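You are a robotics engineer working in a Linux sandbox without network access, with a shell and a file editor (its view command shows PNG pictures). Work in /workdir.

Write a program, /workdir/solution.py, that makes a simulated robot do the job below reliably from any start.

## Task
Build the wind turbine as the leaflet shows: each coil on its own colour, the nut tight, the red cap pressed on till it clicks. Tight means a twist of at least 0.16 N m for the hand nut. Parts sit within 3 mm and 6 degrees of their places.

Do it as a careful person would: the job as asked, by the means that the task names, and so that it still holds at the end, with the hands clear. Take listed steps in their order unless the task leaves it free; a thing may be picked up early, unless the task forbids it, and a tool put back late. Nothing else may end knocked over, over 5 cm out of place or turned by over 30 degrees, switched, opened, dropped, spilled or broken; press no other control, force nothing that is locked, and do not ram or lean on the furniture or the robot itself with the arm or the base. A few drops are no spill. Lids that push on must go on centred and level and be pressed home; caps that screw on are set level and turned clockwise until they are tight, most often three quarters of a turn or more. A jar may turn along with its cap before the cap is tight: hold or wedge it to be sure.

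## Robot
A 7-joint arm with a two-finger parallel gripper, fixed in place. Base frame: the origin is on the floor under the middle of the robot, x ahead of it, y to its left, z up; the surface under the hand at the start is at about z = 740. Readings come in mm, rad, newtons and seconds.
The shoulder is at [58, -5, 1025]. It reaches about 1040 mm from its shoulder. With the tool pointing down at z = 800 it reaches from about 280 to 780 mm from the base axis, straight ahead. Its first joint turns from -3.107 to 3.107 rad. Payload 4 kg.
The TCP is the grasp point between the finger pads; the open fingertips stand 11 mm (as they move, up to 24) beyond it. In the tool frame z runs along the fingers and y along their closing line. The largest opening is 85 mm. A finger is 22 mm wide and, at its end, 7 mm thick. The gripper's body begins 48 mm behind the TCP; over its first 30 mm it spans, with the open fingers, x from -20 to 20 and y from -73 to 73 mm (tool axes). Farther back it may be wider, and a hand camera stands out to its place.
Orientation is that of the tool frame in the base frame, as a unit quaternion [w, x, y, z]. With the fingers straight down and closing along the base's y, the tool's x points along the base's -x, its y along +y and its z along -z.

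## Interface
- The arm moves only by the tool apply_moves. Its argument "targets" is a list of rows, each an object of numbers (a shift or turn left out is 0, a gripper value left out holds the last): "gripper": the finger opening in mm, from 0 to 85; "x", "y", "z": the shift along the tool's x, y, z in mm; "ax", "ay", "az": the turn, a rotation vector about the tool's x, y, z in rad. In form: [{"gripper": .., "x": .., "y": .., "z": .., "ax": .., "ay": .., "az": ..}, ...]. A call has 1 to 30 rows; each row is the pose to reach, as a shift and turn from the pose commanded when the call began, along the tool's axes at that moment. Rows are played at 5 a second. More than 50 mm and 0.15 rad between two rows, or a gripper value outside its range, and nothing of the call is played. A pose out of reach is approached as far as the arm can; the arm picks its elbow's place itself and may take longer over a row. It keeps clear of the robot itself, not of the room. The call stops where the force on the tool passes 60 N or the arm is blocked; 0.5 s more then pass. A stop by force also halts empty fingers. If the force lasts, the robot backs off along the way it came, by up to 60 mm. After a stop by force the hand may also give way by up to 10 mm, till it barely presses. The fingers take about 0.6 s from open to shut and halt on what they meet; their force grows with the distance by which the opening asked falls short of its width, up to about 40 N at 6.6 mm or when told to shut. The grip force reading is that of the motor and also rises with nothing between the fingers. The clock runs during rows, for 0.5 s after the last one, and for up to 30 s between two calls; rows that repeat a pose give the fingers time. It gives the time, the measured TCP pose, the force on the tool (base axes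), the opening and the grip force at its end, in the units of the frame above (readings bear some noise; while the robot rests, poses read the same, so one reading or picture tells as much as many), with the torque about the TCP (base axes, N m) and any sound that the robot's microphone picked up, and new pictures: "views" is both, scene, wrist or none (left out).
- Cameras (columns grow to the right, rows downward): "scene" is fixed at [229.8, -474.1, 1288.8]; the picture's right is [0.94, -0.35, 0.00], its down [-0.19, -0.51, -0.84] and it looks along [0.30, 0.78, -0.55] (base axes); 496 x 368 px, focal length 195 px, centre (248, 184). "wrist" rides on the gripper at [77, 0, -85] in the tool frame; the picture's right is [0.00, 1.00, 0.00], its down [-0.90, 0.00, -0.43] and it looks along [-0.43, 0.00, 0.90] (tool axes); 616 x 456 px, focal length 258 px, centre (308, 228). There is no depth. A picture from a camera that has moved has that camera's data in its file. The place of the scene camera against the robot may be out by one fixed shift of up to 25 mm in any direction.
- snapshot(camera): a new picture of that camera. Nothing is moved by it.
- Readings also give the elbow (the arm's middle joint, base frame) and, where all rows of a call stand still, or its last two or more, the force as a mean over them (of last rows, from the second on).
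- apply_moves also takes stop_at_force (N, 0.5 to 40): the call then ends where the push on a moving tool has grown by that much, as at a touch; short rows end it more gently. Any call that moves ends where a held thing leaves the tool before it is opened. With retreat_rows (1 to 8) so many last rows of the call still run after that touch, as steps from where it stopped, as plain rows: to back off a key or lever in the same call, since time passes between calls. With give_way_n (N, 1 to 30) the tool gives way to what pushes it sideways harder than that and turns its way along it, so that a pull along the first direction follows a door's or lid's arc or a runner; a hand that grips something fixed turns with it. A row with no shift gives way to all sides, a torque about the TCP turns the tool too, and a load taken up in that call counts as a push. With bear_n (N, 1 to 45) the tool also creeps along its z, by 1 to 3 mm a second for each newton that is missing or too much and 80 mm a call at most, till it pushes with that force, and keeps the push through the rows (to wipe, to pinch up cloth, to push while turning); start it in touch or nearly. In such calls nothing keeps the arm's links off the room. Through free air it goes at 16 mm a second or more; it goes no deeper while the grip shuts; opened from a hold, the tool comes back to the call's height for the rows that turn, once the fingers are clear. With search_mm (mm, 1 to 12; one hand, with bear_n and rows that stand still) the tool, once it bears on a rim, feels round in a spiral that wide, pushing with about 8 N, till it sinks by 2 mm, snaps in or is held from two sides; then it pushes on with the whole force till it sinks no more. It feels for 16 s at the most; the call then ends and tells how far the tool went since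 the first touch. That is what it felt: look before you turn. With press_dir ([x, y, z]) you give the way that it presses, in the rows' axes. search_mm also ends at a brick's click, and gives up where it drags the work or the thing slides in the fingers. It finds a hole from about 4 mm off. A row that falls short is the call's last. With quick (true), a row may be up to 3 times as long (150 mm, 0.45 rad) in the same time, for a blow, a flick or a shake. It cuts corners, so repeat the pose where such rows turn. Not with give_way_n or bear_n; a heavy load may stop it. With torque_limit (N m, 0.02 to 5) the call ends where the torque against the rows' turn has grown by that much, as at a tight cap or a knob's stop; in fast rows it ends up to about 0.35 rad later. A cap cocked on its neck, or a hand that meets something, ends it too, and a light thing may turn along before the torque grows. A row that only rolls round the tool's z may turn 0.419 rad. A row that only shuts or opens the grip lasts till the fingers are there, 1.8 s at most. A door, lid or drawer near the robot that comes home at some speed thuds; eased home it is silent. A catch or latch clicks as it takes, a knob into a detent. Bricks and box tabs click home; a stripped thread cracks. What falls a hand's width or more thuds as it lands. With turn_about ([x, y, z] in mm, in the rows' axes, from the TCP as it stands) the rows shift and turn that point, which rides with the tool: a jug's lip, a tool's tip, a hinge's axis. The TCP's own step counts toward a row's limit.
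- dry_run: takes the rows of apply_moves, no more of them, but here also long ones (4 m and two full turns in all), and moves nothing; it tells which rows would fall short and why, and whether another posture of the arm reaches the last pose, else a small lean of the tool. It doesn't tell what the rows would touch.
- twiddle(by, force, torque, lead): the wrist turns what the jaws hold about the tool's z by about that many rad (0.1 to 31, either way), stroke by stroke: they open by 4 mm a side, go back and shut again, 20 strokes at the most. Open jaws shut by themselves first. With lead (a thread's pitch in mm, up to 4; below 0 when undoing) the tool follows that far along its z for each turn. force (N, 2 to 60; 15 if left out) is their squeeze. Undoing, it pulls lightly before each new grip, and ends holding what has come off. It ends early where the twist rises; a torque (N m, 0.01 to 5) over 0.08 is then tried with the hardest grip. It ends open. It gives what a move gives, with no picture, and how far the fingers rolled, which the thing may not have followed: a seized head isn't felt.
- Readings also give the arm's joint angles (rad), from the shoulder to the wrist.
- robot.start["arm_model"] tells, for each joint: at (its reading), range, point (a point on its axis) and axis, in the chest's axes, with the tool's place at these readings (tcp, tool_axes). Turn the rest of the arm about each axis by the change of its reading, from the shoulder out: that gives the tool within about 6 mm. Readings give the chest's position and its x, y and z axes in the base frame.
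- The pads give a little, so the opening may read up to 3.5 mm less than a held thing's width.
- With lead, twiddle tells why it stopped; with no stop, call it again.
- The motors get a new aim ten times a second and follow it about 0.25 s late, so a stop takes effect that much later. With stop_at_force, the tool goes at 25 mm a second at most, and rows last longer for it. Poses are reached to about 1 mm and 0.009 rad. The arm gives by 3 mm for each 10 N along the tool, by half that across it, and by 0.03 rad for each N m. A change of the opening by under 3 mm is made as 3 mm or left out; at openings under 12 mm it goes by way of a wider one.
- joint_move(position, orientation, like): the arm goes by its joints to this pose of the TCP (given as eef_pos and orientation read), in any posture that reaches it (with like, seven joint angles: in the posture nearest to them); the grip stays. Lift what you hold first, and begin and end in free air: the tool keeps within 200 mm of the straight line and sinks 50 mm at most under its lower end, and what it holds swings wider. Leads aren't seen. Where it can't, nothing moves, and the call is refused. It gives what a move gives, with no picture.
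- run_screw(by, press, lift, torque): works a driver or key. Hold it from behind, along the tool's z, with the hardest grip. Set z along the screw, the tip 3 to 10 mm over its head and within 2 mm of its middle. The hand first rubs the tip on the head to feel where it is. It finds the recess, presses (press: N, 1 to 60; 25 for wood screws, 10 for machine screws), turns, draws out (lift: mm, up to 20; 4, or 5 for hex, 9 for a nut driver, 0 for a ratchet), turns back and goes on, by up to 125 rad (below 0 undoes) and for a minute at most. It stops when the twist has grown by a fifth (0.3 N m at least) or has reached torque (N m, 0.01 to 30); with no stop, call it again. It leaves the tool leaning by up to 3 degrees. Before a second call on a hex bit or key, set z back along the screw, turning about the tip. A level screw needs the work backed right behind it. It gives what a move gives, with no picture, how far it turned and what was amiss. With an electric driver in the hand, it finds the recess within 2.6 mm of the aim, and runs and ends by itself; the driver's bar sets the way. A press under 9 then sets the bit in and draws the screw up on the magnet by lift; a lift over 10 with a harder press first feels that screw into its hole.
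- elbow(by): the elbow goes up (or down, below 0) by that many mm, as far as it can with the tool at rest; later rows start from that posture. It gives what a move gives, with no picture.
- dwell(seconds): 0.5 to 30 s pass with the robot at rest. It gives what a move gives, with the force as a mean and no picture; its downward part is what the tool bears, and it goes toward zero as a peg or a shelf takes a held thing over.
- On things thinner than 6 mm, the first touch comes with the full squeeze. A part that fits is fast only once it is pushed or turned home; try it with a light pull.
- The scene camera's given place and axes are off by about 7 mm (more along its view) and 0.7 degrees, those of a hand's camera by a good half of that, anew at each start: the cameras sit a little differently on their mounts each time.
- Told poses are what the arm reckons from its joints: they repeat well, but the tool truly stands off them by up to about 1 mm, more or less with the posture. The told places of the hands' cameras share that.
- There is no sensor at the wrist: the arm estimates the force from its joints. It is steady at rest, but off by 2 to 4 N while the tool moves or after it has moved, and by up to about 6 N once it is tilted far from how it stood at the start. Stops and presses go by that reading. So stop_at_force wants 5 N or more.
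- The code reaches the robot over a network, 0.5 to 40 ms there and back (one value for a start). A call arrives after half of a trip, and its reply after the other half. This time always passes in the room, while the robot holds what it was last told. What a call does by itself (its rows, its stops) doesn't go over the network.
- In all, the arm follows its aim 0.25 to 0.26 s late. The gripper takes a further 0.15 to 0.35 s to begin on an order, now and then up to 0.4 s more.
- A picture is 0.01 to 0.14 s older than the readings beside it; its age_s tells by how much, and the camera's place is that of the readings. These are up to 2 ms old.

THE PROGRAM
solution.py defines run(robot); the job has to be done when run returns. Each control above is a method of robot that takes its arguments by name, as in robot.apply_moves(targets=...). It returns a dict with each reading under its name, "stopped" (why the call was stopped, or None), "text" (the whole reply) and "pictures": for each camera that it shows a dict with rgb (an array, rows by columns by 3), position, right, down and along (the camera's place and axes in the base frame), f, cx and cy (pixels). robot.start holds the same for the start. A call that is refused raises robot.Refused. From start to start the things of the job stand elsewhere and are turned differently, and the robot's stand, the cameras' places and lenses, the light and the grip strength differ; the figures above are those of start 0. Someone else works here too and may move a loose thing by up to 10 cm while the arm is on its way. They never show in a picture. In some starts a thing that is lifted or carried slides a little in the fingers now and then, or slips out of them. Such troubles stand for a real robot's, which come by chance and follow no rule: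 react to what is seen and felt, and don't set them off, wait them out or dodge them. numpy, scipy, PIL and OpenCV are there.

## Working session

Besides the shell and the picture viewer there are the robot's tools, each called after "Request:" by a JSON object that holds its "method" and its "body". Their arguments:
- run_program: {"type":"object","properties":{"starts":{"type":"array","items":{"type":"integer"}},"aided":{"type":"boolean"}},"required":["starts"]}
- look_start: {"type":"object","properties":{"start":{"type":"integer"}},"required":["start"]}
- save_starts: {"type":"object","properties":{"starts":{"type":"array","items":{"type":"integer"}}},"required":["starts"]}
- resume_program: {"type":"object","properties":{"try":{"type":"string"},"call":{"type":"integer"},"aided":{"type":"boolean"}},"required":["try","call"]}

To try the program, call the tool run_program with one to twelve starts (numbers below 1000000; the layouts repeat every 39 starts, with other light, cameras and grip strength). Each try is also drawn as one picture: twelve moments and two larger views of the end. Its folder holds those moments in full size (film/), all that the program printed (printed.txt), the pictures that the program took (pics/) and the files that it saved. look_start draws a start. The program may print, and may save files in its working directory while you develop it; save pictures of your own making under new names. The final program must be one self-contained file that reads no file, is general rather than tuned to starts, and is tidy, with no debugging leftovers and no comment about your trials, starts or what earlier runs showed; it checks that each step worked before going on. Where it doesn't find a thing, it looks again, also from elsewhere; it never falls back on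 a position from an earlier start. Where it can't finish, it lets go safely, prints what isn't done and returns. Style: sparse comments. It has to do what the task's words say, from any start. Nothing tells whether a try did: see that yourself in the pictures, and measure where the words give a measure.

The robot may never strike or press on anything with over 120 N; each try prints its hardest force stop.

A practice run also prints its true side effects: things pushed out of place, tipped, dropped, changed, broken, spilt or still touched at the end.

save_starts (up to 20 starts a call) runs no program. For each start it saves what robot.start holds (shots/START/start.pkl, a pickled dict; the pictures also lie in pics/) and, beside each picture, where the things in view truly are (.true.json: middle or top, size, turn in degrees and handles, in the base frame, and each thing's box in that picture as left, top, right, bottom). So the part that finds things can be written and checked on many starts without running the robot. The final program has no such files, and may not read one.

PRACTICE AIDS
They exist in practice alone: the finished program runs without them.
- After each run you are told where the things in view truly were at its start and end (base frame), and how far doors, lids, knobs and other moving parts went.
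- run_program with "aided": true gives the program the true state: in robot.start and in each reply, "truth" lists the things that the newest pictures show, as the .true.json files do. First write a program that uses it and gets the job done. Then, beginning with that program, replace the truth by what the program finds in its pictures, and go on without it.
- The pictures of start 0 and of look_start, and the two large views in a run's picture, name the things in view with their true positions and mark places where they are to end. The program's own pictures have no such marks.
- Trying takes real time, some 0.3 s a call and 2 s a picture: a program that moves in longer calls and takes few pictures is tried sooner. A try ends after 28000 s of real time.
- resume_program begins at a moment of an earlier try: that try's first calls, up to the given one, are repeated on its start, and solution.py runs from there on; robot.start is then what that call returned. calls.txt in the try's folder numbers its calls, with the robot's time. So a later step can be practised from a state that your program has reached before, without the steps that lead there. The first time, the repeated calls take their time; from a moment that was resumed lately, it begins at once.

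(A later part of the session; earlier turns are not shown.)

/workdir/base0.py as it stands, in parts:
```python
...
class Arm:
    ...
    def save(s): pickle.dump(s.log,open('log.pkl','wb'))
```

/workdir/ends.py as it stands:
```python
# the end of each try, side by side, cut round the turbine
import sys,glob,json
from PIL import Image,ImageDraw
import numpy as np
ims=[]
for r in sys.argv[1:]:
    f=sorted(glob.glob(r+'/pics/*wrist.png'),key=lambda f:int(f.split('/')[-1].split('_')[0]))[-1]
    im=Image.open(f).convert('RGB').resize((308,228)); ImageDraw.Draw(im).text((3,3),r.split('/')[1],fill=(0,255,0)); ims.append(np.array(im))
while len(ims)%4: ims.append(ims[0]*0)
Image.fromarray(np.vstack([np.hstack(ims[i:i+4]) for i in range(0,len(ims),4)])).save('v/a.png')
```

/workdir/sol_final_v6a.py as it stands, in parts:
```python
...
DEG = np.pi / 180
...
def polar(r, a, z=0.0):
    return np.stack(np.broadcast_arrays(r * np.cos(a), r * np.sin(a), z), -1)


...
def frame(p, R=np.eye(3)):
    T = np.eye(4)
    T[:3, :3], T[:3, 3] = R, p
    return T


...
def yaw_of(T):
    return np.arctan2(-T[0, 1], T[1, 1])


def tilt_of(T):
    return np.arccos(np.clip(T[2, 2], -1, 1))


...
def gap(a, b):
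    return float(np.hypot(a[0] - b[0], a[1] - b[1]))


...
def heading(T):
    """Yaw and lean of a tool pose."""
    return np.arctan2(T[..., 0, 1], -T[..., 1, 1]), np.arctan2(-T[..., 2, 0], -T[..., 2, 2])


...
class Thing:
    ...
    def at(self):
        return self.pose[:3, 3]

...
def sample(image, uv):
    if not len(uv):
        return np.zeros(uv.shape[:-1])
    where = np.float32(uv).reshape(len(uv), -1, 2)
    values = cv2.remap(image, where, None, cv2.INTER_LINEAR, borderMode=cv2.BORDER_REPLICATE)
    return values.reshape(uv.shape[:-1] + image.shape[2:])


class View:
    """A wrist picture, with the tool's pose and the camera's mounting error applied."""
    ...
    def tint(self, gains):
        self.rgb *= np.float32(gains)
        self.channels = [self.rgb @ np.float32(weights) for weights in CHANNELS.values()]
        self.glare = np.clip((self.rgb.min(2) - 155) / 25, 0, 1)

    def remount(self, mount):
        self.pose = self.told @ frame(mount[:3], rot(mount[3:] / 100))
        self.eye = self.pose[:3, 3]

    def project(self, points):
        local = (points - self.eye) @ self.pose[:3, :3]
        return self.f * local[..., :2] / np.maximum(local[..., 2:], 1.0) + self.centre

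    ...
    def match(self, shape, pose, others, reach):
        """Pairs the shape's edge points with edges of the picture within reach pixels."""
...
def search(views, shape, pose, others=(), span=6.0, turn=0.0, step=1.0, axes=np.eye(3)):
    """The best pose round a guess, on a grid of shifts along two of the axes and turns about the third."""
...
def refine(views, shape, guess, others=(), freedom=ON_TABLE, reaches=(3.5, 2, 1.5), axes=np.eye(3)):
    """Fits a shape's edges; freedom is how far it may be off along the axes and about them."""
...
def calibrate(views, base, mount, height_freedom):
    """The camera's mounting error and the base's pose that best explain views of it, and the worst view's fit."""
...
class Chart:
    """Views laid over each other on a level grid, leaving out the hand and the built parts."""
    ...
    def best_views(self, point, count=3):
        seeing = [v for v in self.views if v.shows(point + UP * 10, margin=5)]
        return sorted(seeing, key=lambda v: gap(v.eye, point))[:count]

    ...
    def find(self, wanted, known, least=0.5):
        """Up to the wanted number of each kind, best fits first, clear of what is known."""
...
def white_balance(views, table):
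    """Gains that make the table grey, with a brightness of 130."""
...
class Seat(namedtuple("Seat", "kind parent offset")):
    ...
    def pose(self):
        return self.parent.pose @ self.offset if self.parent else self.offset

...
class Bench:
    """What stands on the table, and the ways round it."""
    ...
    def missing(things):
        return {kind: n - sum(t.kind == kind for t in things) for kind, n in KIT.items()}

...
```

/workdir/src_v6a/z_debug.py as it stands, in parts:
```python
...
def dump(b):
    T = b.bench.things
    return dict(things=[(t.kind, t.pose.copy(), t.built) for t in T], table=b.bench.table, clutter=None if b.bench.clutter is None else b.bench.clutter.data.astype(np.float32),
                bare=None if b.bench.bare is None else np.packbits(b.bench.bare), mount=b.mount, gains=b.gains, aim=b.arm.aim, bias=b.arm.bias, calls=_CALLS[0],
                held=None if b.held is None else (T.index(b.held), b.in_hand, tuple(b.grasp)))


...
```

Request:
{"method": "run_program", "body": {"starts": [28,29,30,31,32,33,34,35], "aided": false}}

```text
start 28: the program ran to its end; ended at 948 s after 458 calls; force stops 0; side effects: none; picture: runs/035_start28/film.png
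truly, at the start (base frame, mm): turbine base middle [597.0, 0.0, 864.0], turned -90.0 degrees; red coil middle [400.0, 333.0, 748.0], turned 118.0 degrees; yellow coil middle [382.0, 7.0, 748.0], turned 145.0 degrees; blue coil middle [452.0, -3.0, 748.0], turned -20.0 degrees; red coil middle [361.0, 84.0, 748.0], turned -85.0 degrees; yellow coil middle [447.0, 64.0, 748.0], turned -161.0 degrees; blue coil middle [405.0, 245.0, 748.0], turned -36.0 degrees; ball bearing middle [448.0, -72.0, 746.0], turned 54.0 degrees; magnet disc middle [594.0, 232.0, 753.0], turned -80.0 degrees; wind scoop middle [374.0, -90.0, 775.0], turned 67.0 degrees; wind scoop middle [434.0, -244.0, 775.0], turned 46.0 degrees; wind scoop middle [383.0, -428.0, 775.0], turned -54.0 degrees; wind scoop middle [461.0, -149.0, 775.0], turned -86.0 degrees; wind scoop middle [591.0, -436.0, 775.0], turned -135.0 degrees; wind scoop middle [496.0, -408.0, 775.0], turned 119.0 degrees; pegged disc middle [610.0, -210.0, 751.0], turned -50.0 degrees
truly, at the end (base frame, mm): turbine base middle [597.0, 0.0, 864.0], turned -90.0 degrees; magnet disc middle [589.0, 0.0, 793.0], turned -90.0 degrees; wind scoop middle [601.0, -49.0, 823.0], turned -90.0 degrees; wind scoop middle [553.0, -34.0, 888.0], turned -150.0 degrees; wind scoop middle [542.0, 14.0, 823.0], turned 150.0 degrees; pegged disc middle [589.0, 0.0, 859.0], turned 150.0 degrees; cover disc middle [590.0, 0.0, 924.0], turned -90.0 degrees; ball bearing middle [590.0, 0.0, 942.0], turned 142.0 degrees; hand nut middle [590.0, 0.0, 968.0], turned -50.0 degrees; rain cap middle [590.0, 0.0, 988.0], turned -72.0 degrees
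The turbine is built.

start 29: the program ran to its end; ended at 945 s after 450 calls; force stops 0; side effects: none; picture: runs/035_start29/film.png
truly, at the start (base frame, mm): turbine base middle [605.0, 81.0, 864.0], turned -95.0 degrees; red coil middle [387.0, 392.0, 748.0], turned -46.0 degrees; yellow coil middle [364.0, 200.0, 748.0], turned -11.0 degrees; blue coil middle [500.0, 263.0, 748.0], turned -45.0 degrees; red coil middle [385.0, 64.0, 748.0], turned -39.0 degrees; yellow coil middle [452.0, 115.0, 748.0], turned -85.0 degrees; blue coil middle [464.0, 344.0, 748.0], turned -72.0 degrees; ball bearing middle [393.0, 142.0, 746.0], turned -61.0 degrees; magnet disc middle [657.0, 279.0, 753.0], turned 87.0 degrees; wind scoop middle [372.0, -76.0, 775.0], turned -103.0 degrees; wind scoop middle [385.0, -167.0, 775.0], turned -119.0 degrees; wind scoop middle [425.0, -365.0, 775.0], turned 167.0 degrees; wind scoop middle [451.0, -65.0, 775.0], turned -66.0 degrees; wind scoop middle [496.0, -238.0, 775.0], turned -97.0 degrees; wind scoop middle [526.0, -355.0, 775.0], turned -69.0 degrees; pegged disc middle [657.0, -166.0, 751.0], turned -45.0 degrees
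truly, at the end (base frame, mm): turbine base middle [606.0, 81.0, 864.0], turned -95.0 degrees; magnet disc middle [599.0, 81.0, 793.0], turned 25.0 degrees; wind scoop middle [559.0, 51.0, 888.0], turned -155.0 degrees; wind scoop middle [552.0, 100.0, 823.0], turned 144.0 degrees; wind scoop middle [646.0, 63.0, 888.0], turned -36.0 degrees; wind scoop middle [605.0, 31.0, 823.0], turned -95.0 degrees; pegged disc middle [599.0, 82.0, 859.0], turned 145.0 degrees; cover disc middle [599.0, 82.0, 924.0], turned 145.0 degrees; rain cap middle [599.0, 81.0, 988.0], turned -85.0 degrees
The turbine is built.

start 30: the program ran to its end; ended at 1098 s after 511 calls; force stops 0; side effects: none; picture: runs/035_start30/film.png
truly, at the start (base frame, mm): turbine base middle [593.0, 102.0, 864.0], turned -91.0 degrees; red coil middle [386.0, 332.0, 748.0], turned -58.0 degrees; yellow coil middle [440.0, 437.0, 748.0], turned -93.0 degrees; blue coil middle [435.0, 182.0, 748.0], turned -147.0 degrees; red coil middle [403.0, 501.0, 748.0], turned -74.0 degrees; yellow coil middle [361.0, 141.0, 748.0], turned -93.0 degrees; blue coil middle [446.0, 254.0, 748.0], turned 169.0 degrees; ball bearing middle [464.0, 331.0, 746.0], turned 30.0 degrees; magnet disc middle [616.0, 336.0, 753.0], turned -74.0 degrees; wind scoop middle [380.0, -12.0, 775.0], turned -105.0 degrees; wind scoop middle [394.0, -100.0, 775.0], turned -88.0 degrees; wind scoop middle [370.0, -178.0, 775.0], turned 7.0 degrees; wind scoop middle [464.0, -43.0, 775.0], turned -97.0 degrees; wind scoop middle [480.0, -204.0, 775.0], turned -86.0 degrees; wind scoop middle [686.0, -312.0, 775.0], turned -16.0 degrees; pegged disc middle [642.0, -154.0, 751.0], turned -60.0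 degrees
truly, at the end (base frame, mm): turbine base middle [593.0, 102.0, 864.0], turned -91.0 degrees; magnet disc middle [586.0, 102.0, 793.0], turned -91.0 degrees; wind scoop middle [549.0, 68.0, 888.0], turned -151.0 degrees; wind scoop middle [539.0, 117.0, 823.0], turned 150.0 degrees; wind scoop middle [598.0, 53.0, 823.0], turned -91.0 degrees; wind scoop middle [635.0, 87.0, 888.0], turned -31.0 degrees; pegged disc middle [586.0, 102.0, 859.0], turned 149.0 degrees; cover disc middle [587.0, 102.0, 924.0], turned 149.0 degrees; ball bearing middle [586.0, 102.0, 942.0], turned -145.0 degrees; brass collar middle [586.0, 102.0, 954.0], turned -45.0 degrees; hand nut middle [586.0, 102.0, 968.0], turned -9.0 degrees; rain cap middle [586.0, 102.0, 988.0], turned -179.0 degrees
The turbine is built.

start 31: the program ran to its end; ended at 953 s after 451 calls; force stops 0; side effects: none; picture: runs/035_start31/film.png
truly, at the start (base frame, mm): turbine base middle [618.0, 68.0, 864.0], turned -92.0 degrees; red coil middle [388.0, 397.0, 748.0], turned -133.0 degrees; yellow coil middle [442.0, 150.0, 748.0], turned 166.0 degrees; blue coil middle [370.0, 331.0, 748.0], turned -145.0 degrees; red coil middle [379.0, 244.0, 748.0], turned 67.0 degrees; yellow coil middle [388.0, 52.0, 748.0], turned -85.0 degrees; blue coil middle [369.0, 124.0, 748.0], turned -92.0 degrees; ball bearing middle [437.0, -120.0, 746.0], turned -87.0 degrees; magnet disc middle [613.0, 311.0, 753.0], turned -5.0 degrees; wind scoop middle [407.0, -22.0, 775.0], turned -21.0 degrees; wind scoop middle [362.0, -145.0, 775.0], turned 41.0 degrees; wind scoop middle [347.0, -272.0, 775.0], turned 33.0 degrees; wind scoop middle [643.0, -382.0, 775.0],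 turned -101.0 degrees; wind scoop middle [447.0, -247.0, 775.0], turned -90.0 degrees; wind scoop middle [478.0, -379.0, 775.0], turned 144.0 degrees; pegged disc middle [610.0, -160.0, 751.0], turned -50.0 degrees
truly, at the end (base frame, mm): turbine base middle [618.0, 68.0, 864.0], turned -92.0 degrees; ball bearing middle [611.0, 69.0, 942.0], turned -149.0 degrees; magnet disc middle [612.0, 69.0, 793.0], turned 148.0 degrees; wind scoop middle [659.0, 52.0, 888.0], turned -32.0 degrees; wind scoop middle [574.0, 35.0, 888.0], turned -152.0 degrees; wind scoop middle [621.0, 20.0, 823.0], turned -91.0 degrees; wind scoop middle [564.0, 85.0, 823.0], turned 149.0 degrees; pegged disc middle [611.0, 69.0, 859.0], turned 149.0 degrees; cover disc middle [612.0, 69.0, 924.0], turned 149.0 degrees; hand nut middle [611.0, 69.0, 968.0], turned -6.0 degrees; rain cap middle [611.0, 69.0, 988.0], turned -76.0 degrees
The turbine is built.

start 32: the program ran to its end; ended at 854 s after 406 calls; force stops 0; side effects: none; picture: runs/035_start32/film.png
truly, at the start (base frame, mm): turbine base middle [667.0, 195.0, 864.0], turned -85.0 degrees; red coil middle [409.0, 465.0, 748.0], turned 3.0 degrees; yellow coil middle [454.0, 284.0, 748.0], turned 98.0 degrees; blue coil middle [502.0, 193.0, 748.0], turned -148.0 degrees; red coil middle [411.0, 353.0, 748.0], turned -124.0 degrees; yellow coil middle [396.0, 279.0, 748.0], turned -160.0 degrees; blue coil middle [481.0, 436.0, 748.0], turned 123.0 degrees; ball bearing middle [436.0, 600.0, 746.0], turned 12.0 degrees; magnet disc middle [656.0, 439.0, 753.0], turned -62.0 degrees; wind scoop middle [437.0, 112.0, 775.0], turned 91.0 degrees; wind scoop middle [440.0, -81.0, 775.0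], turned 113.0 degrees; wind scoop middle [479.0, -277.0, 775.0], turned 79.0 degrees; wind scoop middle [503.0, 50.0, 775.0], turned -78.0 degrees; wind scoop middle [530.0, -53.0, 775.0], turned -90.0 degrees; wind scoop middle [581.0, -192.0, 775.0], turned -45.0 degrees; pegged disc middle [676.0, -26.0, 751.0], turned -166.0 degrees
truly, at the end (base frame, mm): turbine base middle [667.0, 195.0, 864.0], turned -85.0 degrees; magnet disc middle [659.0, 194.0, 793.0], turned -85.0 degrees; wind scoop middle [610.0, 205.0, 823.0], turned 155.0 degrees; wind scoop middle [626.0, 157.0, 888.0], turned -145.0 degrees; wind scoop middle [675.0, 146.0, 823.0], turned -85.0 degrees; pegged disc middle [660.0, 195.0, 859.0], turned 155.0 degrees; cover disc middle [660.0, 195.0, 924.0], turned -85.0 degrees; hand nut middle [660.0, 194.0, 968.0], turned -54.0 degrees; rain cap middle [660.0, 194.0, 988.0], turned 28.0 degrees
The turbine is built.

start 33: the program ran to its end; ended at 907 s after 444 calls; force stops 0; side effects: none; picture: runs/035_start33/film.png
truly, at the start (base frame, mm): turbine base middle [697.0, 100.0, 864.0], turned -90.0 degrees; red coil middle [519.0, 266.0, 748.0], turned 83.0 degrees; yellow coil middle [495.0, 192.0, 748.0], turned -90.0 degrees; blue coil middle [542.0, 94.0, 748.0], turned -81.0 degrees; red coil middle [448.0, 70.0, 748.0], turned -154.0 degrees; yellow coil middle [559.0, 201.0, 748.0], turned 93.0 degrees; blue coil middle [547.0, 396.0, 748.0], turned 158.0 degrees; ball bearing middle [558.0, 21.0, 746.0], turned 172.0 degrees; magnet disc middle [710.0, 317.0, 753.0], turned -76.0 degrees; wind scoop middle [483.0, -30.0, 775.0], turned 128.0 degrees; wind scoop middle [469.0, -165.0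, 775.0], turned -48.0 degrees; wind scoop middle [504.0, -254.0, 775.0], turned 3.0 degrees; wind scoop middle [561.0, -49.0, 775.0], turned -86.0 degrees; wind scoop middle [545.0, -145.0, 775.0], turned -93.0 degrees; wind scoop middle [636.0, -355.0, 775.0], turned 124.0 degrees; pegged disc middle [715.0, -114.0, 751.0], turned -44.0 degrees
truly, at the end (base frame, mm): turbine base middle [697.0, 100.0, 864.0], turned -90.0 degrees; magnet disc middle [691.0, 100.0, 793.0], turned -90.0 degrees; wind scoop middle [679.0, 150.0, 888.0], turned 89.0 degrees; wind scoop middle [642.0, 114.0, 823.0], turned 150.0 degrees; pegged disc middle [690.0, 100.0, 859.0], turned -90.0 degrees; cover disc middle [690.0, 101.0, 924.0], turned -90.0 degrees; hand nut middle [690.0, 100.0, 968.0], turned 17.0 degrees; rain cap middle [690.0, 100.0, 988.0], turned -71.0 degrees
The turbine is built.

start 34: the program ran to its end; ended at 951 s after 466 calls; force stops 0; side effects: none; picture: runs/035_start34/film.png
truly, at the start (base frame, mm): turbine base middle [692.0, 97.0, 864.0], turned -92.0 degrees; red coil middle [473.0, 414.0, 748.0], turned 54.0 degrees; yellow coil middle [428.0, 270.0, 748.0], turned 146.0 degrees; blue coil middle [445.0, 163.0, 748.0], turned -92.0 degrees; red coil middle [408.0, 343.0, 748.0], turned -129.0 degrees; yellow coil middle [428.0, 54.0, 748.0], turned -87.0 degrees; blue coil middle [392.0, 108.0, 748.0], turned -176.0 degrees; ball bearing middle [494.0, 217.0, 746.0], turned -103.0 degrees; magnet disc middle [668.0, 309.0, 753.0], turned -73.0 degrees; wind scoop middle [417.0, -20.0, 775.0], turned -94.0 degrees; wind scoop middle [412.0, -173.0, 775.0], turned 29.0 degrees; wind scoop middle [518.0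, -139.0, 775.0], turned -37.0 degrees; wind scoop middle [490.0, -43.0, 775.0], turned -70.0 degrees; wind scoop middle [504.0, -340.0, 775.0], turned -70.0 degrees; wind scoop middle [804.0, -346.0, 775.0], turned 147.0 degrees; pegged disc middle [699.0, -136.0, 751.0], turned 5.0 degrees
truly, at the end (base frame, mm): turbine base middle [693.0, 97.0, 864.0], turned -92.0 degrees; ball bearing middle [686.0, 98.0, 942.0], turned -153.0 degrees; magnet disc middle [686.0, 97.0, 793.0], turned -92.0 degrees; wind scoop middle [676.0, 147.0, 888.0], turned 88.0 degrees; wind scoop middle [724.0, 130.0, 823.0], turned 28.0 degrees; wind scoop middle [638.0, 114.0, 823.0], turned 148.0 degrees; pegged disc middle [686.0, 97.0, 859.0], turned 28.0 degrees; cover disc middle [686.0, 97.0, 924.0], turned 28.0 degrees; brass collar middle [686.0, 97.0, 954.0], turned -147.0 degrees; hand nut middle [686.0, 97.0, 968.0], turned 20.0 degrees; rain cap middle [686.0, 97.0, 988.0], turned 129.0 degrees
The turbine is built.

start 35: the program ran to its end; ended at 1245 s after 578 calls; force stops 0; side effects: none; picture: runs/035_start35/film.png
truly, at the start (base frame, mm): turbine base middle [630.0, 190.0, 864.0], turned -85.0 degrees; red coil middle [415.0, 475.0, 748.0], turned -154.0 degrees; yellow coil middle [372.0, 398.0, 748.0], turned -95.0 degrees; blue coil middle [402.0, 225.0, 748.0], turned 167.0 degrees; red coil middle [457.0, 293.0, 748.0], turned 147.0 degrees; yellow coil middle [387.0, 165.0, 748.0], turned 174.0 degrees; blue coil middle [446.0, 392.0, 748.0], turned 127.0 degrees; ball bearing middle [492.0, 162.0, 746.0], turned -99.0 degrees; magnet disc middle [626.0, 457.0, 753.0], turned -90.0 degrees; wind scoop middle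 [349.0, 74.0, 775.0], turned -79.0 degrees; wind scoop middle [382.0, -23.0, 775.0], turned 73.0 degrees; wind scoop middle [435.0, -134.0, 775.0], turned 70.0 degrees; wind scoop middle [465.0, 21.0, 775.0], turned -114.0 degrees; wind scoop middle [786.0, -128.0, 775.0], turned -117.0 degrees; wind scoop middle [387.0, -218.0, 775.0], turned -163.0 degrees; pegged disc middle [615.0, -41.0, 751.0], turned 164.0 degrees
truly, at the end (base frame, mm): turbine base middle [630.0, 190.0, 864.0], turned -85.0 degrees; magnet disc middle [624.0, 189.0, 793.0], turned -85.0 degrees; wind scoop middle [591.0, 152.0, 888.0], turned -145.0 degrees; wind scoop middle [575.0, 200.0, 823.0], turned 155.0 degrees; wind scoop middle [640.0, 141.0, 823.0], turned -85.0 degrees; pegged disc middle [624.0, 189.0, 859.0], turned 155.0 degrees; cover disc middle [624.0, 189.0, 924.0], turned 35.0 degrees; rain cap middle [623.0, 189.0, 988.0], turned -100.0 degrees
The turbine is built.
```

```bash
cd /workdir; md5sum solution.py sol_final_v6a.py; OMP_NUM_THREADS=1 python3 ends.py runs/035*; ls runs/035_start35; for r in runs/035*; do echo $r $(ls $r/pics/*wrist.png | wc -l) $(awk '{print $4}' $r/calls.txt | sort | uniq -c | tr '\n' ' '); done; cat runs/035_start35/pics/$(ls runs/035_start35/pics | grep json | tail -1)
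```

```text
c0f80bd46565a11a1c5d5ce08b9870cd  solution.py
c0f80bd46565a11a1c5d5ce08b9870cd  sol_final_v6a.py
calls.txt
film
film.png
pics
printed.txt
solution.py
runs/035_start28 164 447 apply_moves 7 elbow 3 joint_move 1 twiddle
runs/035_start29 161 440 apply_moves 4 elbow 5 joint_move 1 twiddle
runs/035_start30 187 497 apply_moves 9 elbow 4 joint_move 1 twiddle
runs/035_start31 160 438 apply_moves 8 elbow 4 joint_move 1 twiddle
runs/035_start32 139 395 apply_moves 8 elbow 2 joint_move 1 twiddle
runs/035_start33 157 432 apply_moves 8 elbow 3 joint_move 1 twiddle
runs/035_start34 164 452 apply_moves 10 elbow 3 joint_move 1 twiddle
runs/035_start35 212 561 apply_moves 9 elbow 7 joint_move 1 twiddle
{"position": [631.0, 110.5, 1119.7], "right": [-0.9957, -0.0928, -0.0048], "down": [-0.0855, 0.8948, 0.4383], "along": [-0.0364, 0.4369, -0.8988], "f": 257.9, "cx": 308.0, "cy": 228.0, "age_s": 0.054}
```

View /workdir/v/a.png

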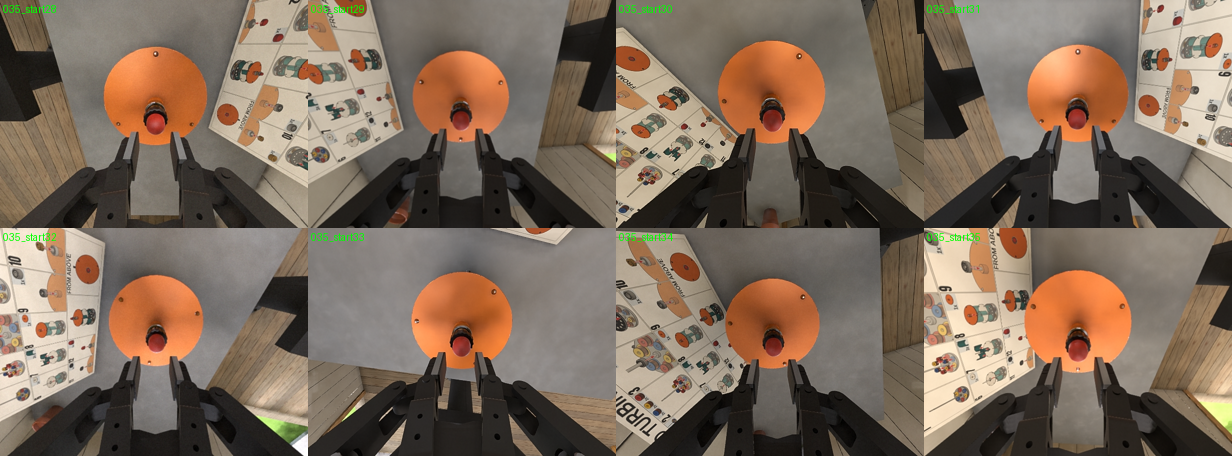

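```bash
cd /workdir; cat > check_final.py <<'E'
# for tries without a log: the base with its coils, and where the table was looked over again
import sys,glob,json,re
import numpy as np, cv2
from PIL import Image,ImageDraw
import importlib.util
sp=importlib.util.spec_from_file_location('S','sol_final_v6a.py'); S=importlib.util.module_from_spec(sp); sp.loader.exec_module(S)
def load(f):
    d=json.load(open(f[:-3]+'json')); d['rgb']=np.array(Image.open(f).convert('RGB')); return d
def pics(r): return sorted(glob.glob(r+'/pics/*wrist.png'),key=lambda f:int(f.split('/')[-1].split('_')[0]))
def tool(f):
    d=json.load(open(f[:-3]+'json')); ax=np.c_[d['right'],d['down'],d['along']]
    return S.frame(d['position'],S.Rotation.from_matrix(ax).as_matrix())@np.linalg.inv(S.LENS)
if __name__=='__main__':
    out=[]
    for r in sys.argv[1:]:
        fs=pics(r); T=[tool(f) for f in fs]
        over=[abs(t[2,3]-1040)<4 and abs(S.heading(t)[1]+25*S.DEG)<0.02 and abs(S.heading(t)[0])<0.03 for t in T]
        firsts=[i for i in range(1,len(fs)) if over[i] and not over[i-1]]
        print(r,'overviews begin at picture',firsts,'of',len(fs))
        c=T[-1][:3,3]  # over the shaft at the end
        best=None
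        for i,f in enumerate(fs):
            if S.gap(T[i][:3,3],c)>90 or not 800<T[i][2,3]<1060: continue
            v=S.View(load(f),85,np.zeros(6),np.ones(3))
            p=np.r_[c[:2],774]+S.polar(56,np.arange(0,6.28,0.1))
            uv=v.project(p)
            if not ((uv>5)&(uv<[610,450])).all(): continue
            rgb=S.sample(v.rgb,uv); sat=np.ptp(rgb,axis=1)/rgb.max(1)>0.4
            blue=(sat&(rgb[:,2]>rgb[:,1]*1.2)).sum(); warm=(sat&(rgb[:,0]>rgb[:,2])).sum()
            if blue>=3 and warm>=12: best=(i,v)
        i,v=best
        u=v.project(np.r_[c[:2],770][None])[0]; h=int(95*v.f/np.linalg.norm(v.eye-np.r_[c[:2],770]))+12
        im=Image.open(fs[i]).convert('RGB').crop((u[0]-h,u[1]-h,u[0]+h,u[1]+h)).resize((320,320),Image.LANCZOS)
        ImageDraw.Draw(im).text((3,3),f"{r.split('/')[1]} #{i}",fill=(0,255,0)); out.append(np.array(im))
    while len(out)%4: out.append(out[0]*0)
    Image.fromarray(np.vstack([np.hstack(out[i:i+4]) for i in range(0,len(out),4)])).save('v/b.png')
E
OMP_NUM_THREADS=1 python3 check_final.py runs/035*
```

```text
runs/035_start28 overviews begin at picture [1, 30] of 164
runs/035_start29 overviews begin at picture [1, 16] of 161
runs/035_start30 overviews begin at picture [1, 80, 136] of 187
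runs/035_start31 overviews begin at picture [1, 139] of 160
runs/035_start32 overviews begin at picture [1] of 139
runs/035_start33 overviews begin at picture [1] of 157
runs/035_start34 overviews begin at picture [1, 13] of 164
runs/035_start35 overviews begin at picture [1, 111, 136, 153] of 212
```

View /workdir/v/b.png

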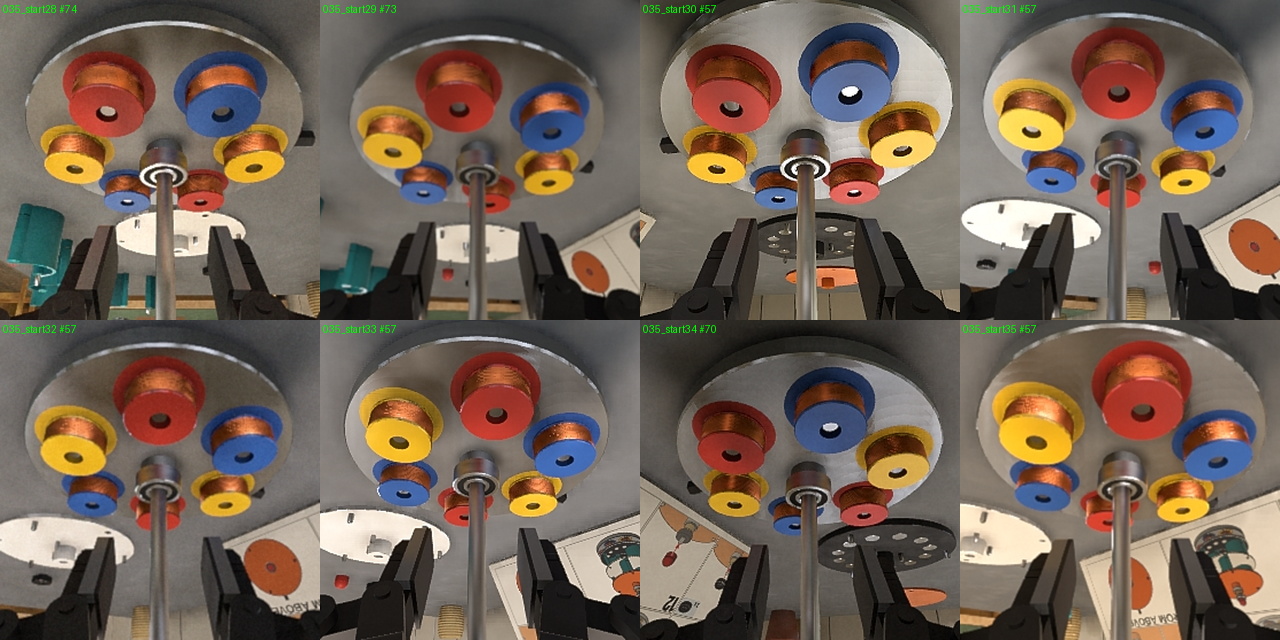

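```bash
cd /workdir; cat > check_events.py <<'E'
import sys
from check_final import *
rows=[]
for r in sys.argv[2:]:
    fs=pics(r); T=[tool(f) for f in fs]
    over=[abs(t[2,3]-1040)<4 and abs(S.heading(t)[1]+25*S.DEG)<0.02 and abs(S.heading(t)[0])<0.03 for t in T]
    for i in [i for i in range(2,len(fs)) if over[i] and not over[i-1]]:
        row=[]
        for k in (i-3,i-2,i-1):
            im=Image.open(fs[k]).convert('RGB').resize((270,200),Image.LANCZOS)
            ImageDraw.Draw(im).text((3,3),f"{r.split('/')[1]} #{k} z{T[k][2,3]:.0f}",fill=(0,255,0)); row.append(np.array(im))
        rows.append(np.hstack(row+[np.zeros((200,10,3),np.uint8)]))
if len(rows)%2: rows.append(rows[0]*0)
Image.fromarray(np.vstack([np.hstack(rows[i:i+2]) for i in range(0,len(rows),2)])).save(sys.argv[1])
E
OMP_NUM_THREADS=1 python3 check_events.py v/c.png runs/035*
```

```text
(no output)
```

View /workdir/v/c.png

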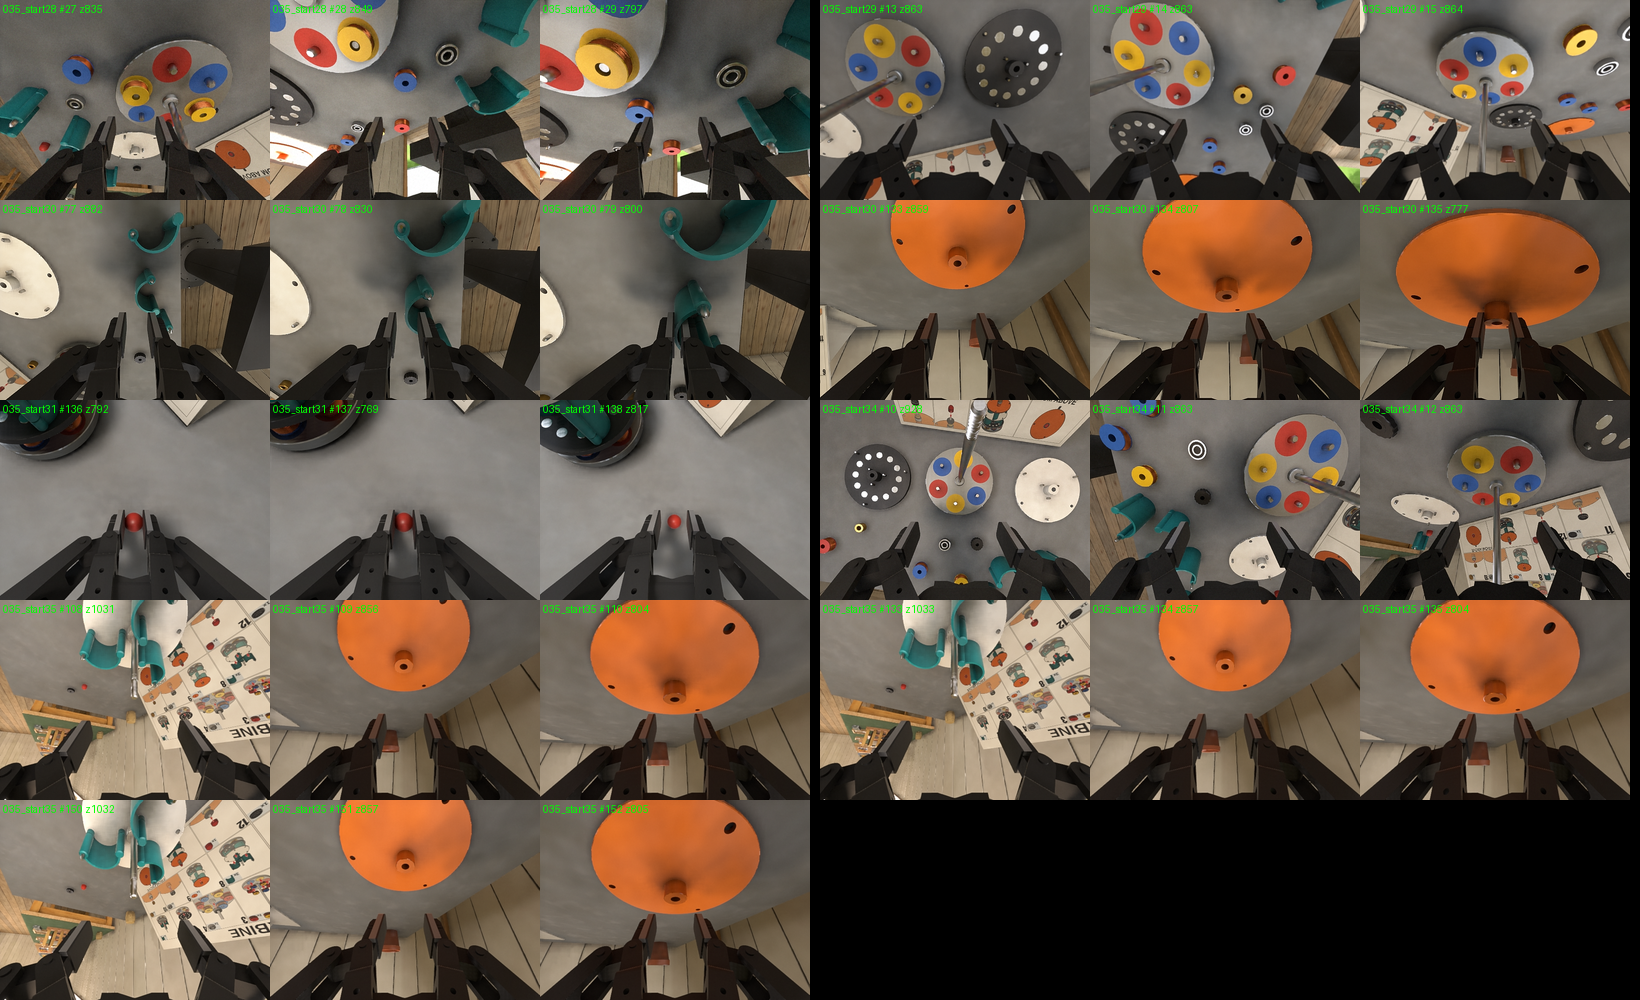

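```bash
cd /workdir; cat > t32.py <<'E'
from check_final import *
r='runs/035_start35'; fs=pics(r)
for k in list(range(106,113))+list(range(118,137))+list(range(148,154))+list(range(160,176)):
    T=tool(fs[k]); y,l=S.heading(T)
    print(k,fs[k].split('/')[-1],np.round(T[:3,3],1),round(y/S.DEG),round(l/S.DEG))
E
OMP_NUM_THREADS=1 python3 t32.py; sed -n '285,400p' runs/035_start35/calls.txt | awk '{printf "%s:%s%s ", $1,$2,($4=="apply_moves"?"":" "$4)}'; ls runs/035_start35/pics | head -4; sed -n 1,8p runs/035_start35/calls.txt
```

```text
106 333_wrist.png [693.5 177.6 913.6] 119 -18
107 336_wrist.png [692.7 177.3 962.9] 119 -18
108 338_wrist.png [ 619.9  196.5 1031.4] 125 35
109 340_wrist.png [493.3 698.3 856. ] -162 35
110 342_wrist.png [494.4 697.1 804.2] -162 35
111 349_wrist.png [ 357.5 -379.4 1037.8] 0 -25
112 351_wrist.png [ 357.9 -150.4 1037.6] 0 -25
118 366_wrist.png [ 519.6  500.1 1038.9] 0 -25
119 368_wrist.png [ 520.3  329.9 1037.6] 0 -25
120 370_wrist.png [ 519.6  109.8 1037.2] 0 -25
121 372_wrist.png [ 519.5 -109.4 1037.1] 0 -25
122 374_wrist.png [ 519.7 -330.  1036.9] 0 -25
123 376_wrist.png [ 659.3 -330.3 1036.7] 0 -25
124 378_wrist.png [ 659.8 -109.9 1037.3] 0 -25
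125 380_wrist.png [ 659.7  109.8 1037.5] 0 -25
126 382_wrist.png [ 659.4  329.9 1037.9] 0 -25
127 384_wrist.png [ 555.1  189.1 1038.4] 0 -22
128 388_wrist.png [499.8 624.1 855.4] -167 15
129 390_wrist.png [375.  599.1 855.1] 128 5
130 392_wrist.png [474.5 674.4 855.5] 58 -25
131 394_wrist.png [474.6 549.7 854.9] -12 5
132 396_wrist.png [399.8 675.3 854.7] -77 15
133 399_wrist.png [ 620.   196.  1032.6] 126 35
134 402_wrist.png [493.2 696.  856.5] -162 35
135 404_wrist.png [494.7 696.5 804.2] -162 35
136 409_wrist.png [ 366.6 -300.  1037.6] 0 -25
148 436_wrist.png [474.2 550.3 854.9] -12 5
149 439_wrist.png [399.4 674.7 854.3] -77 15
150 442_wrist.png [ 620.3  196.9 1032.2] 125 35
151 445_wrist.png [493.5 695.7 856.6] -162 35
152 447_wrist.png [494.7 696.2 804.6] -162 35
153 453_wrist.png [ 357.2 -380.4 1037.1] 0 -25
160 469_wrist.png [ 520.   499.6 1038.6] 0 -25
161 471_wrist.png [ 520.1  329.7 1037.7] 0 -25
162 473_wrist.png [ 519.5  110.3 1038. ] 0 -25
163 475_wrist.png [ 519.2 -109.8 1037.8] 0 -25
164 477_wrist.png [ 519.6 -330.1 1037. ] 0 -25
165 479_wrist.png [ 659.  -329.6 1037.3] 0 -25
166 481_wrist.png [ 659.1 -110.1 1037.8] 0 -25
167 484_wrist.png [ 659.6  110.1 1037.7] 0 -25
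168 486_wrist.png [ 658.9  330.2 1038.1] 0 -25
169 488_wrist.png [ 553.9  189.7 1038.8] 0 -22
170 491_wrist.png [499.8 624.2 854.1] -167 15
171 493_wrist.png [375.4 599.9 854.6] 128 5
172 495_wrist.png [474.3 673.4 853.8] 58 -25
173 497_wrist.png [474.5 549.7 854.1] -12 5
174 499_wrist.png [400.3 674.4 854.3] -77 15
175 503_wrist.png [ 619.8  195.9 1032.4] 125 35
285:570.0 286:571.8 287:575.9 288:576.6 289:577.5 290:579.6 291:580.3 292:582.0 293:583.4 294:584.1 295:587.1 296:587.8 297:592.3 298:593.1 299:594.7 300:595.4 301:602.0 302:603.4 303:604.6 elbow 304:611.3 305:614.8 306:615.5 307:618.6 308:619.3 309:620.1 310:622.0 311:622.7 312:625.7 313:626.4 314:628.5 315:629.2 316:632.2 317:633.7 318:637.0 joint_move 319:638.8 320:639.5 321:641.1 322:641.8 323:644.2 324:645.7 325:647.6 326:648.4 327:651.1 328:652.6 329:654.6 330:655.3 331:656.9 332:657.6 333:659.6 334:660.4 335:662.4 336:663.1 337:665.1 338:665.8 339:668.0 340:668.8 341:684.7 342:685.4 343:686.2 344:688.8 345:689.5 346:692.5 347:693.2 348:696.0 349:696.8 350:700.1 351:701.6 352:718.0 353:719.3 354:720.0 355:724.2 356:725.0 357:726.6 358:727.3 359:733.9 360:735.3 361:742.1 362:745.3 363:746.0 364:749.8 365:750.5 366:752.8 367:753.5 368:756.2 369:756.9 370:760.2 joint_move 371:762.1 372:762.8 373:765.0 374:765.8 375:768.0 376:768.8 377:771.0 378:771.7 379:775.7 380:776.4 381:790.3 382:791.0 383:791.8 384:794.4 385:795.1 386:798.0 387:798.7 388:801.5 389:802.2 390:805.0 391:805.7 392:822.6 393:823.7 394:824.4 395:826.5 joint_move 396:830.7 397:831.4 398:833.0 399:833.8 400:840.4 000_scene.json
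000_scene.png
000_wrist.json
000_wrist.png
1 0.9 s apply_moves
2 2.5 s apply_moves
3 9.0 s joint_move
4 10.4 s apply_moves
5 11.1 s apply_moves
6 14.4 s apply_moves
7 15.2 s apply_moves
8 17.4 s apply_moves
```

```bash
cd /workdir; cat > t33.py <<'E'
from check_final import *
import pickle
r='runs/035_start35'; fs=pics(r); DEG=S.DEG
V=lambda k,op,m,g: S.View(load(fs[k]),op,m,g)
views=[V(k,85,np.zeros(6),np.ones(3)) for k in range(1,9)]
g=S.white_balance(views,740)
for v in views: v.tint(g)
ch=S.Chart(views,740); base=ch.find({'base':1},[],least=0.2)[0]
near=ch.best_views(base.at,5)+[V(9,85,np.zeros(6),g)]
m,base.pose,q=S.calibrate(near,base.pose,np.zeros(6),0.0)
near+=[V(k,85,m,g) for k in range(10,15)]
m,base.pose,q=S.calibrate(near,base.pose,m,1.0); print(m.round(2),base.at,q)
for v in views: v.remount(m)
ch=S.Chart(views,base.at[2]); th=ch.find(S.Bench.missing([base]),[base])
for t in th:
    if t.kind in('cover disc','bush','nut','cap','bearing'): print(t.kind,t.at.round(1),round(S.yaw_of(t.pose)/DEG,1))
pickle.dump((m,g,base.pose,[(t.kind,t.pose) for t in th]),open('v/s35.pkl','wb'))
cov=[t for t in th if t.kind=='cover disc'][0]; sh=cov.shape
for a,b in ((109,110),(134,135),(151,152),(176,177)):
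    va,vb=V(a,40,m,g),V(b,40,m,g); pose=cov.pose
    for vs,span in (([va],6),([va,vb],1)):
        mt=vs[-1].match(sh,pose,[],3)
        gs=S.search(vs,sh,pose,[],span,4*DEG); f=S.refine(vs,sh,gs,[],reaches=(2,1.5)); pose=f.pose
        print(a,len(vs),'doubt',round(mt.weight.sum()/mt.visible,2),'q',round(f.quality,2),f.count,f.pose[:3,3].round(1),round(S.yaw_of(f.pose)/DEG,1))
    f=S.refine([va,vb],sh,pose,[],(30,30,5,0.1,0.1,1),reaches=(5,3.5,2,1.5)); print('   free',round(f.quality,2),f.pose[:3,3].round(1),round(S.tilt_of(f.pose)/DEG,2))
E
OMP_NUM_THREADS=1 python3 t33.py
```

```text
[ 0.72  1.27  9.35  0.49 -0.47  0.68] [624.48418508 189.08156536 738.73196123] 0.9228221
cover disc [500.  700.2 738.7] 48.1
cap [ 606.2 -188.7  738.7] -0.0
bearing [493.6 162.4 738.7] -0.0
bearing [465.5 218.  738.7] -0.0
bush [406.1  67.1 738.7] -0.0
nut [ 561.1 -255.9  738.7] -0.0
109 1 doubt 0.98 q 0.83 126 [501.5 699.1 738.7] 48.0
109 2 doubt 0.94 q 0.41 271 [500.7 699.2 738.7] 47.9
   free 0.97 [500.6 699.1 739.7] 0.26
134 1 doubt 0.9 q 0.81 128 [501.5 699.  738.7] 48.1
134 2 doubt 0.94 q 0.39 271 [500.8 698.9 738.7] 47.9
   free 0.96 [500.7 698.7 739.7] 0.31
151 1 doubt 0.94 q 0.88 126 [501.4 699.  738.7] 48.1
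151 2 doubt 0.93 q 0.67 273 [501.4 698.9 738.7] 48.0
   free 0.99 [500.6 698.8 739.7] 0.24
176 1 doubt 0.95 q 0.91 129 [501.3 699.1 738.7] 48.0
176 2 doubt 0.95 q 0.71 275 [501.2 699.  738.7] 48.0
   free 0.97 [500.6 698.8 739.6] 0.28
```

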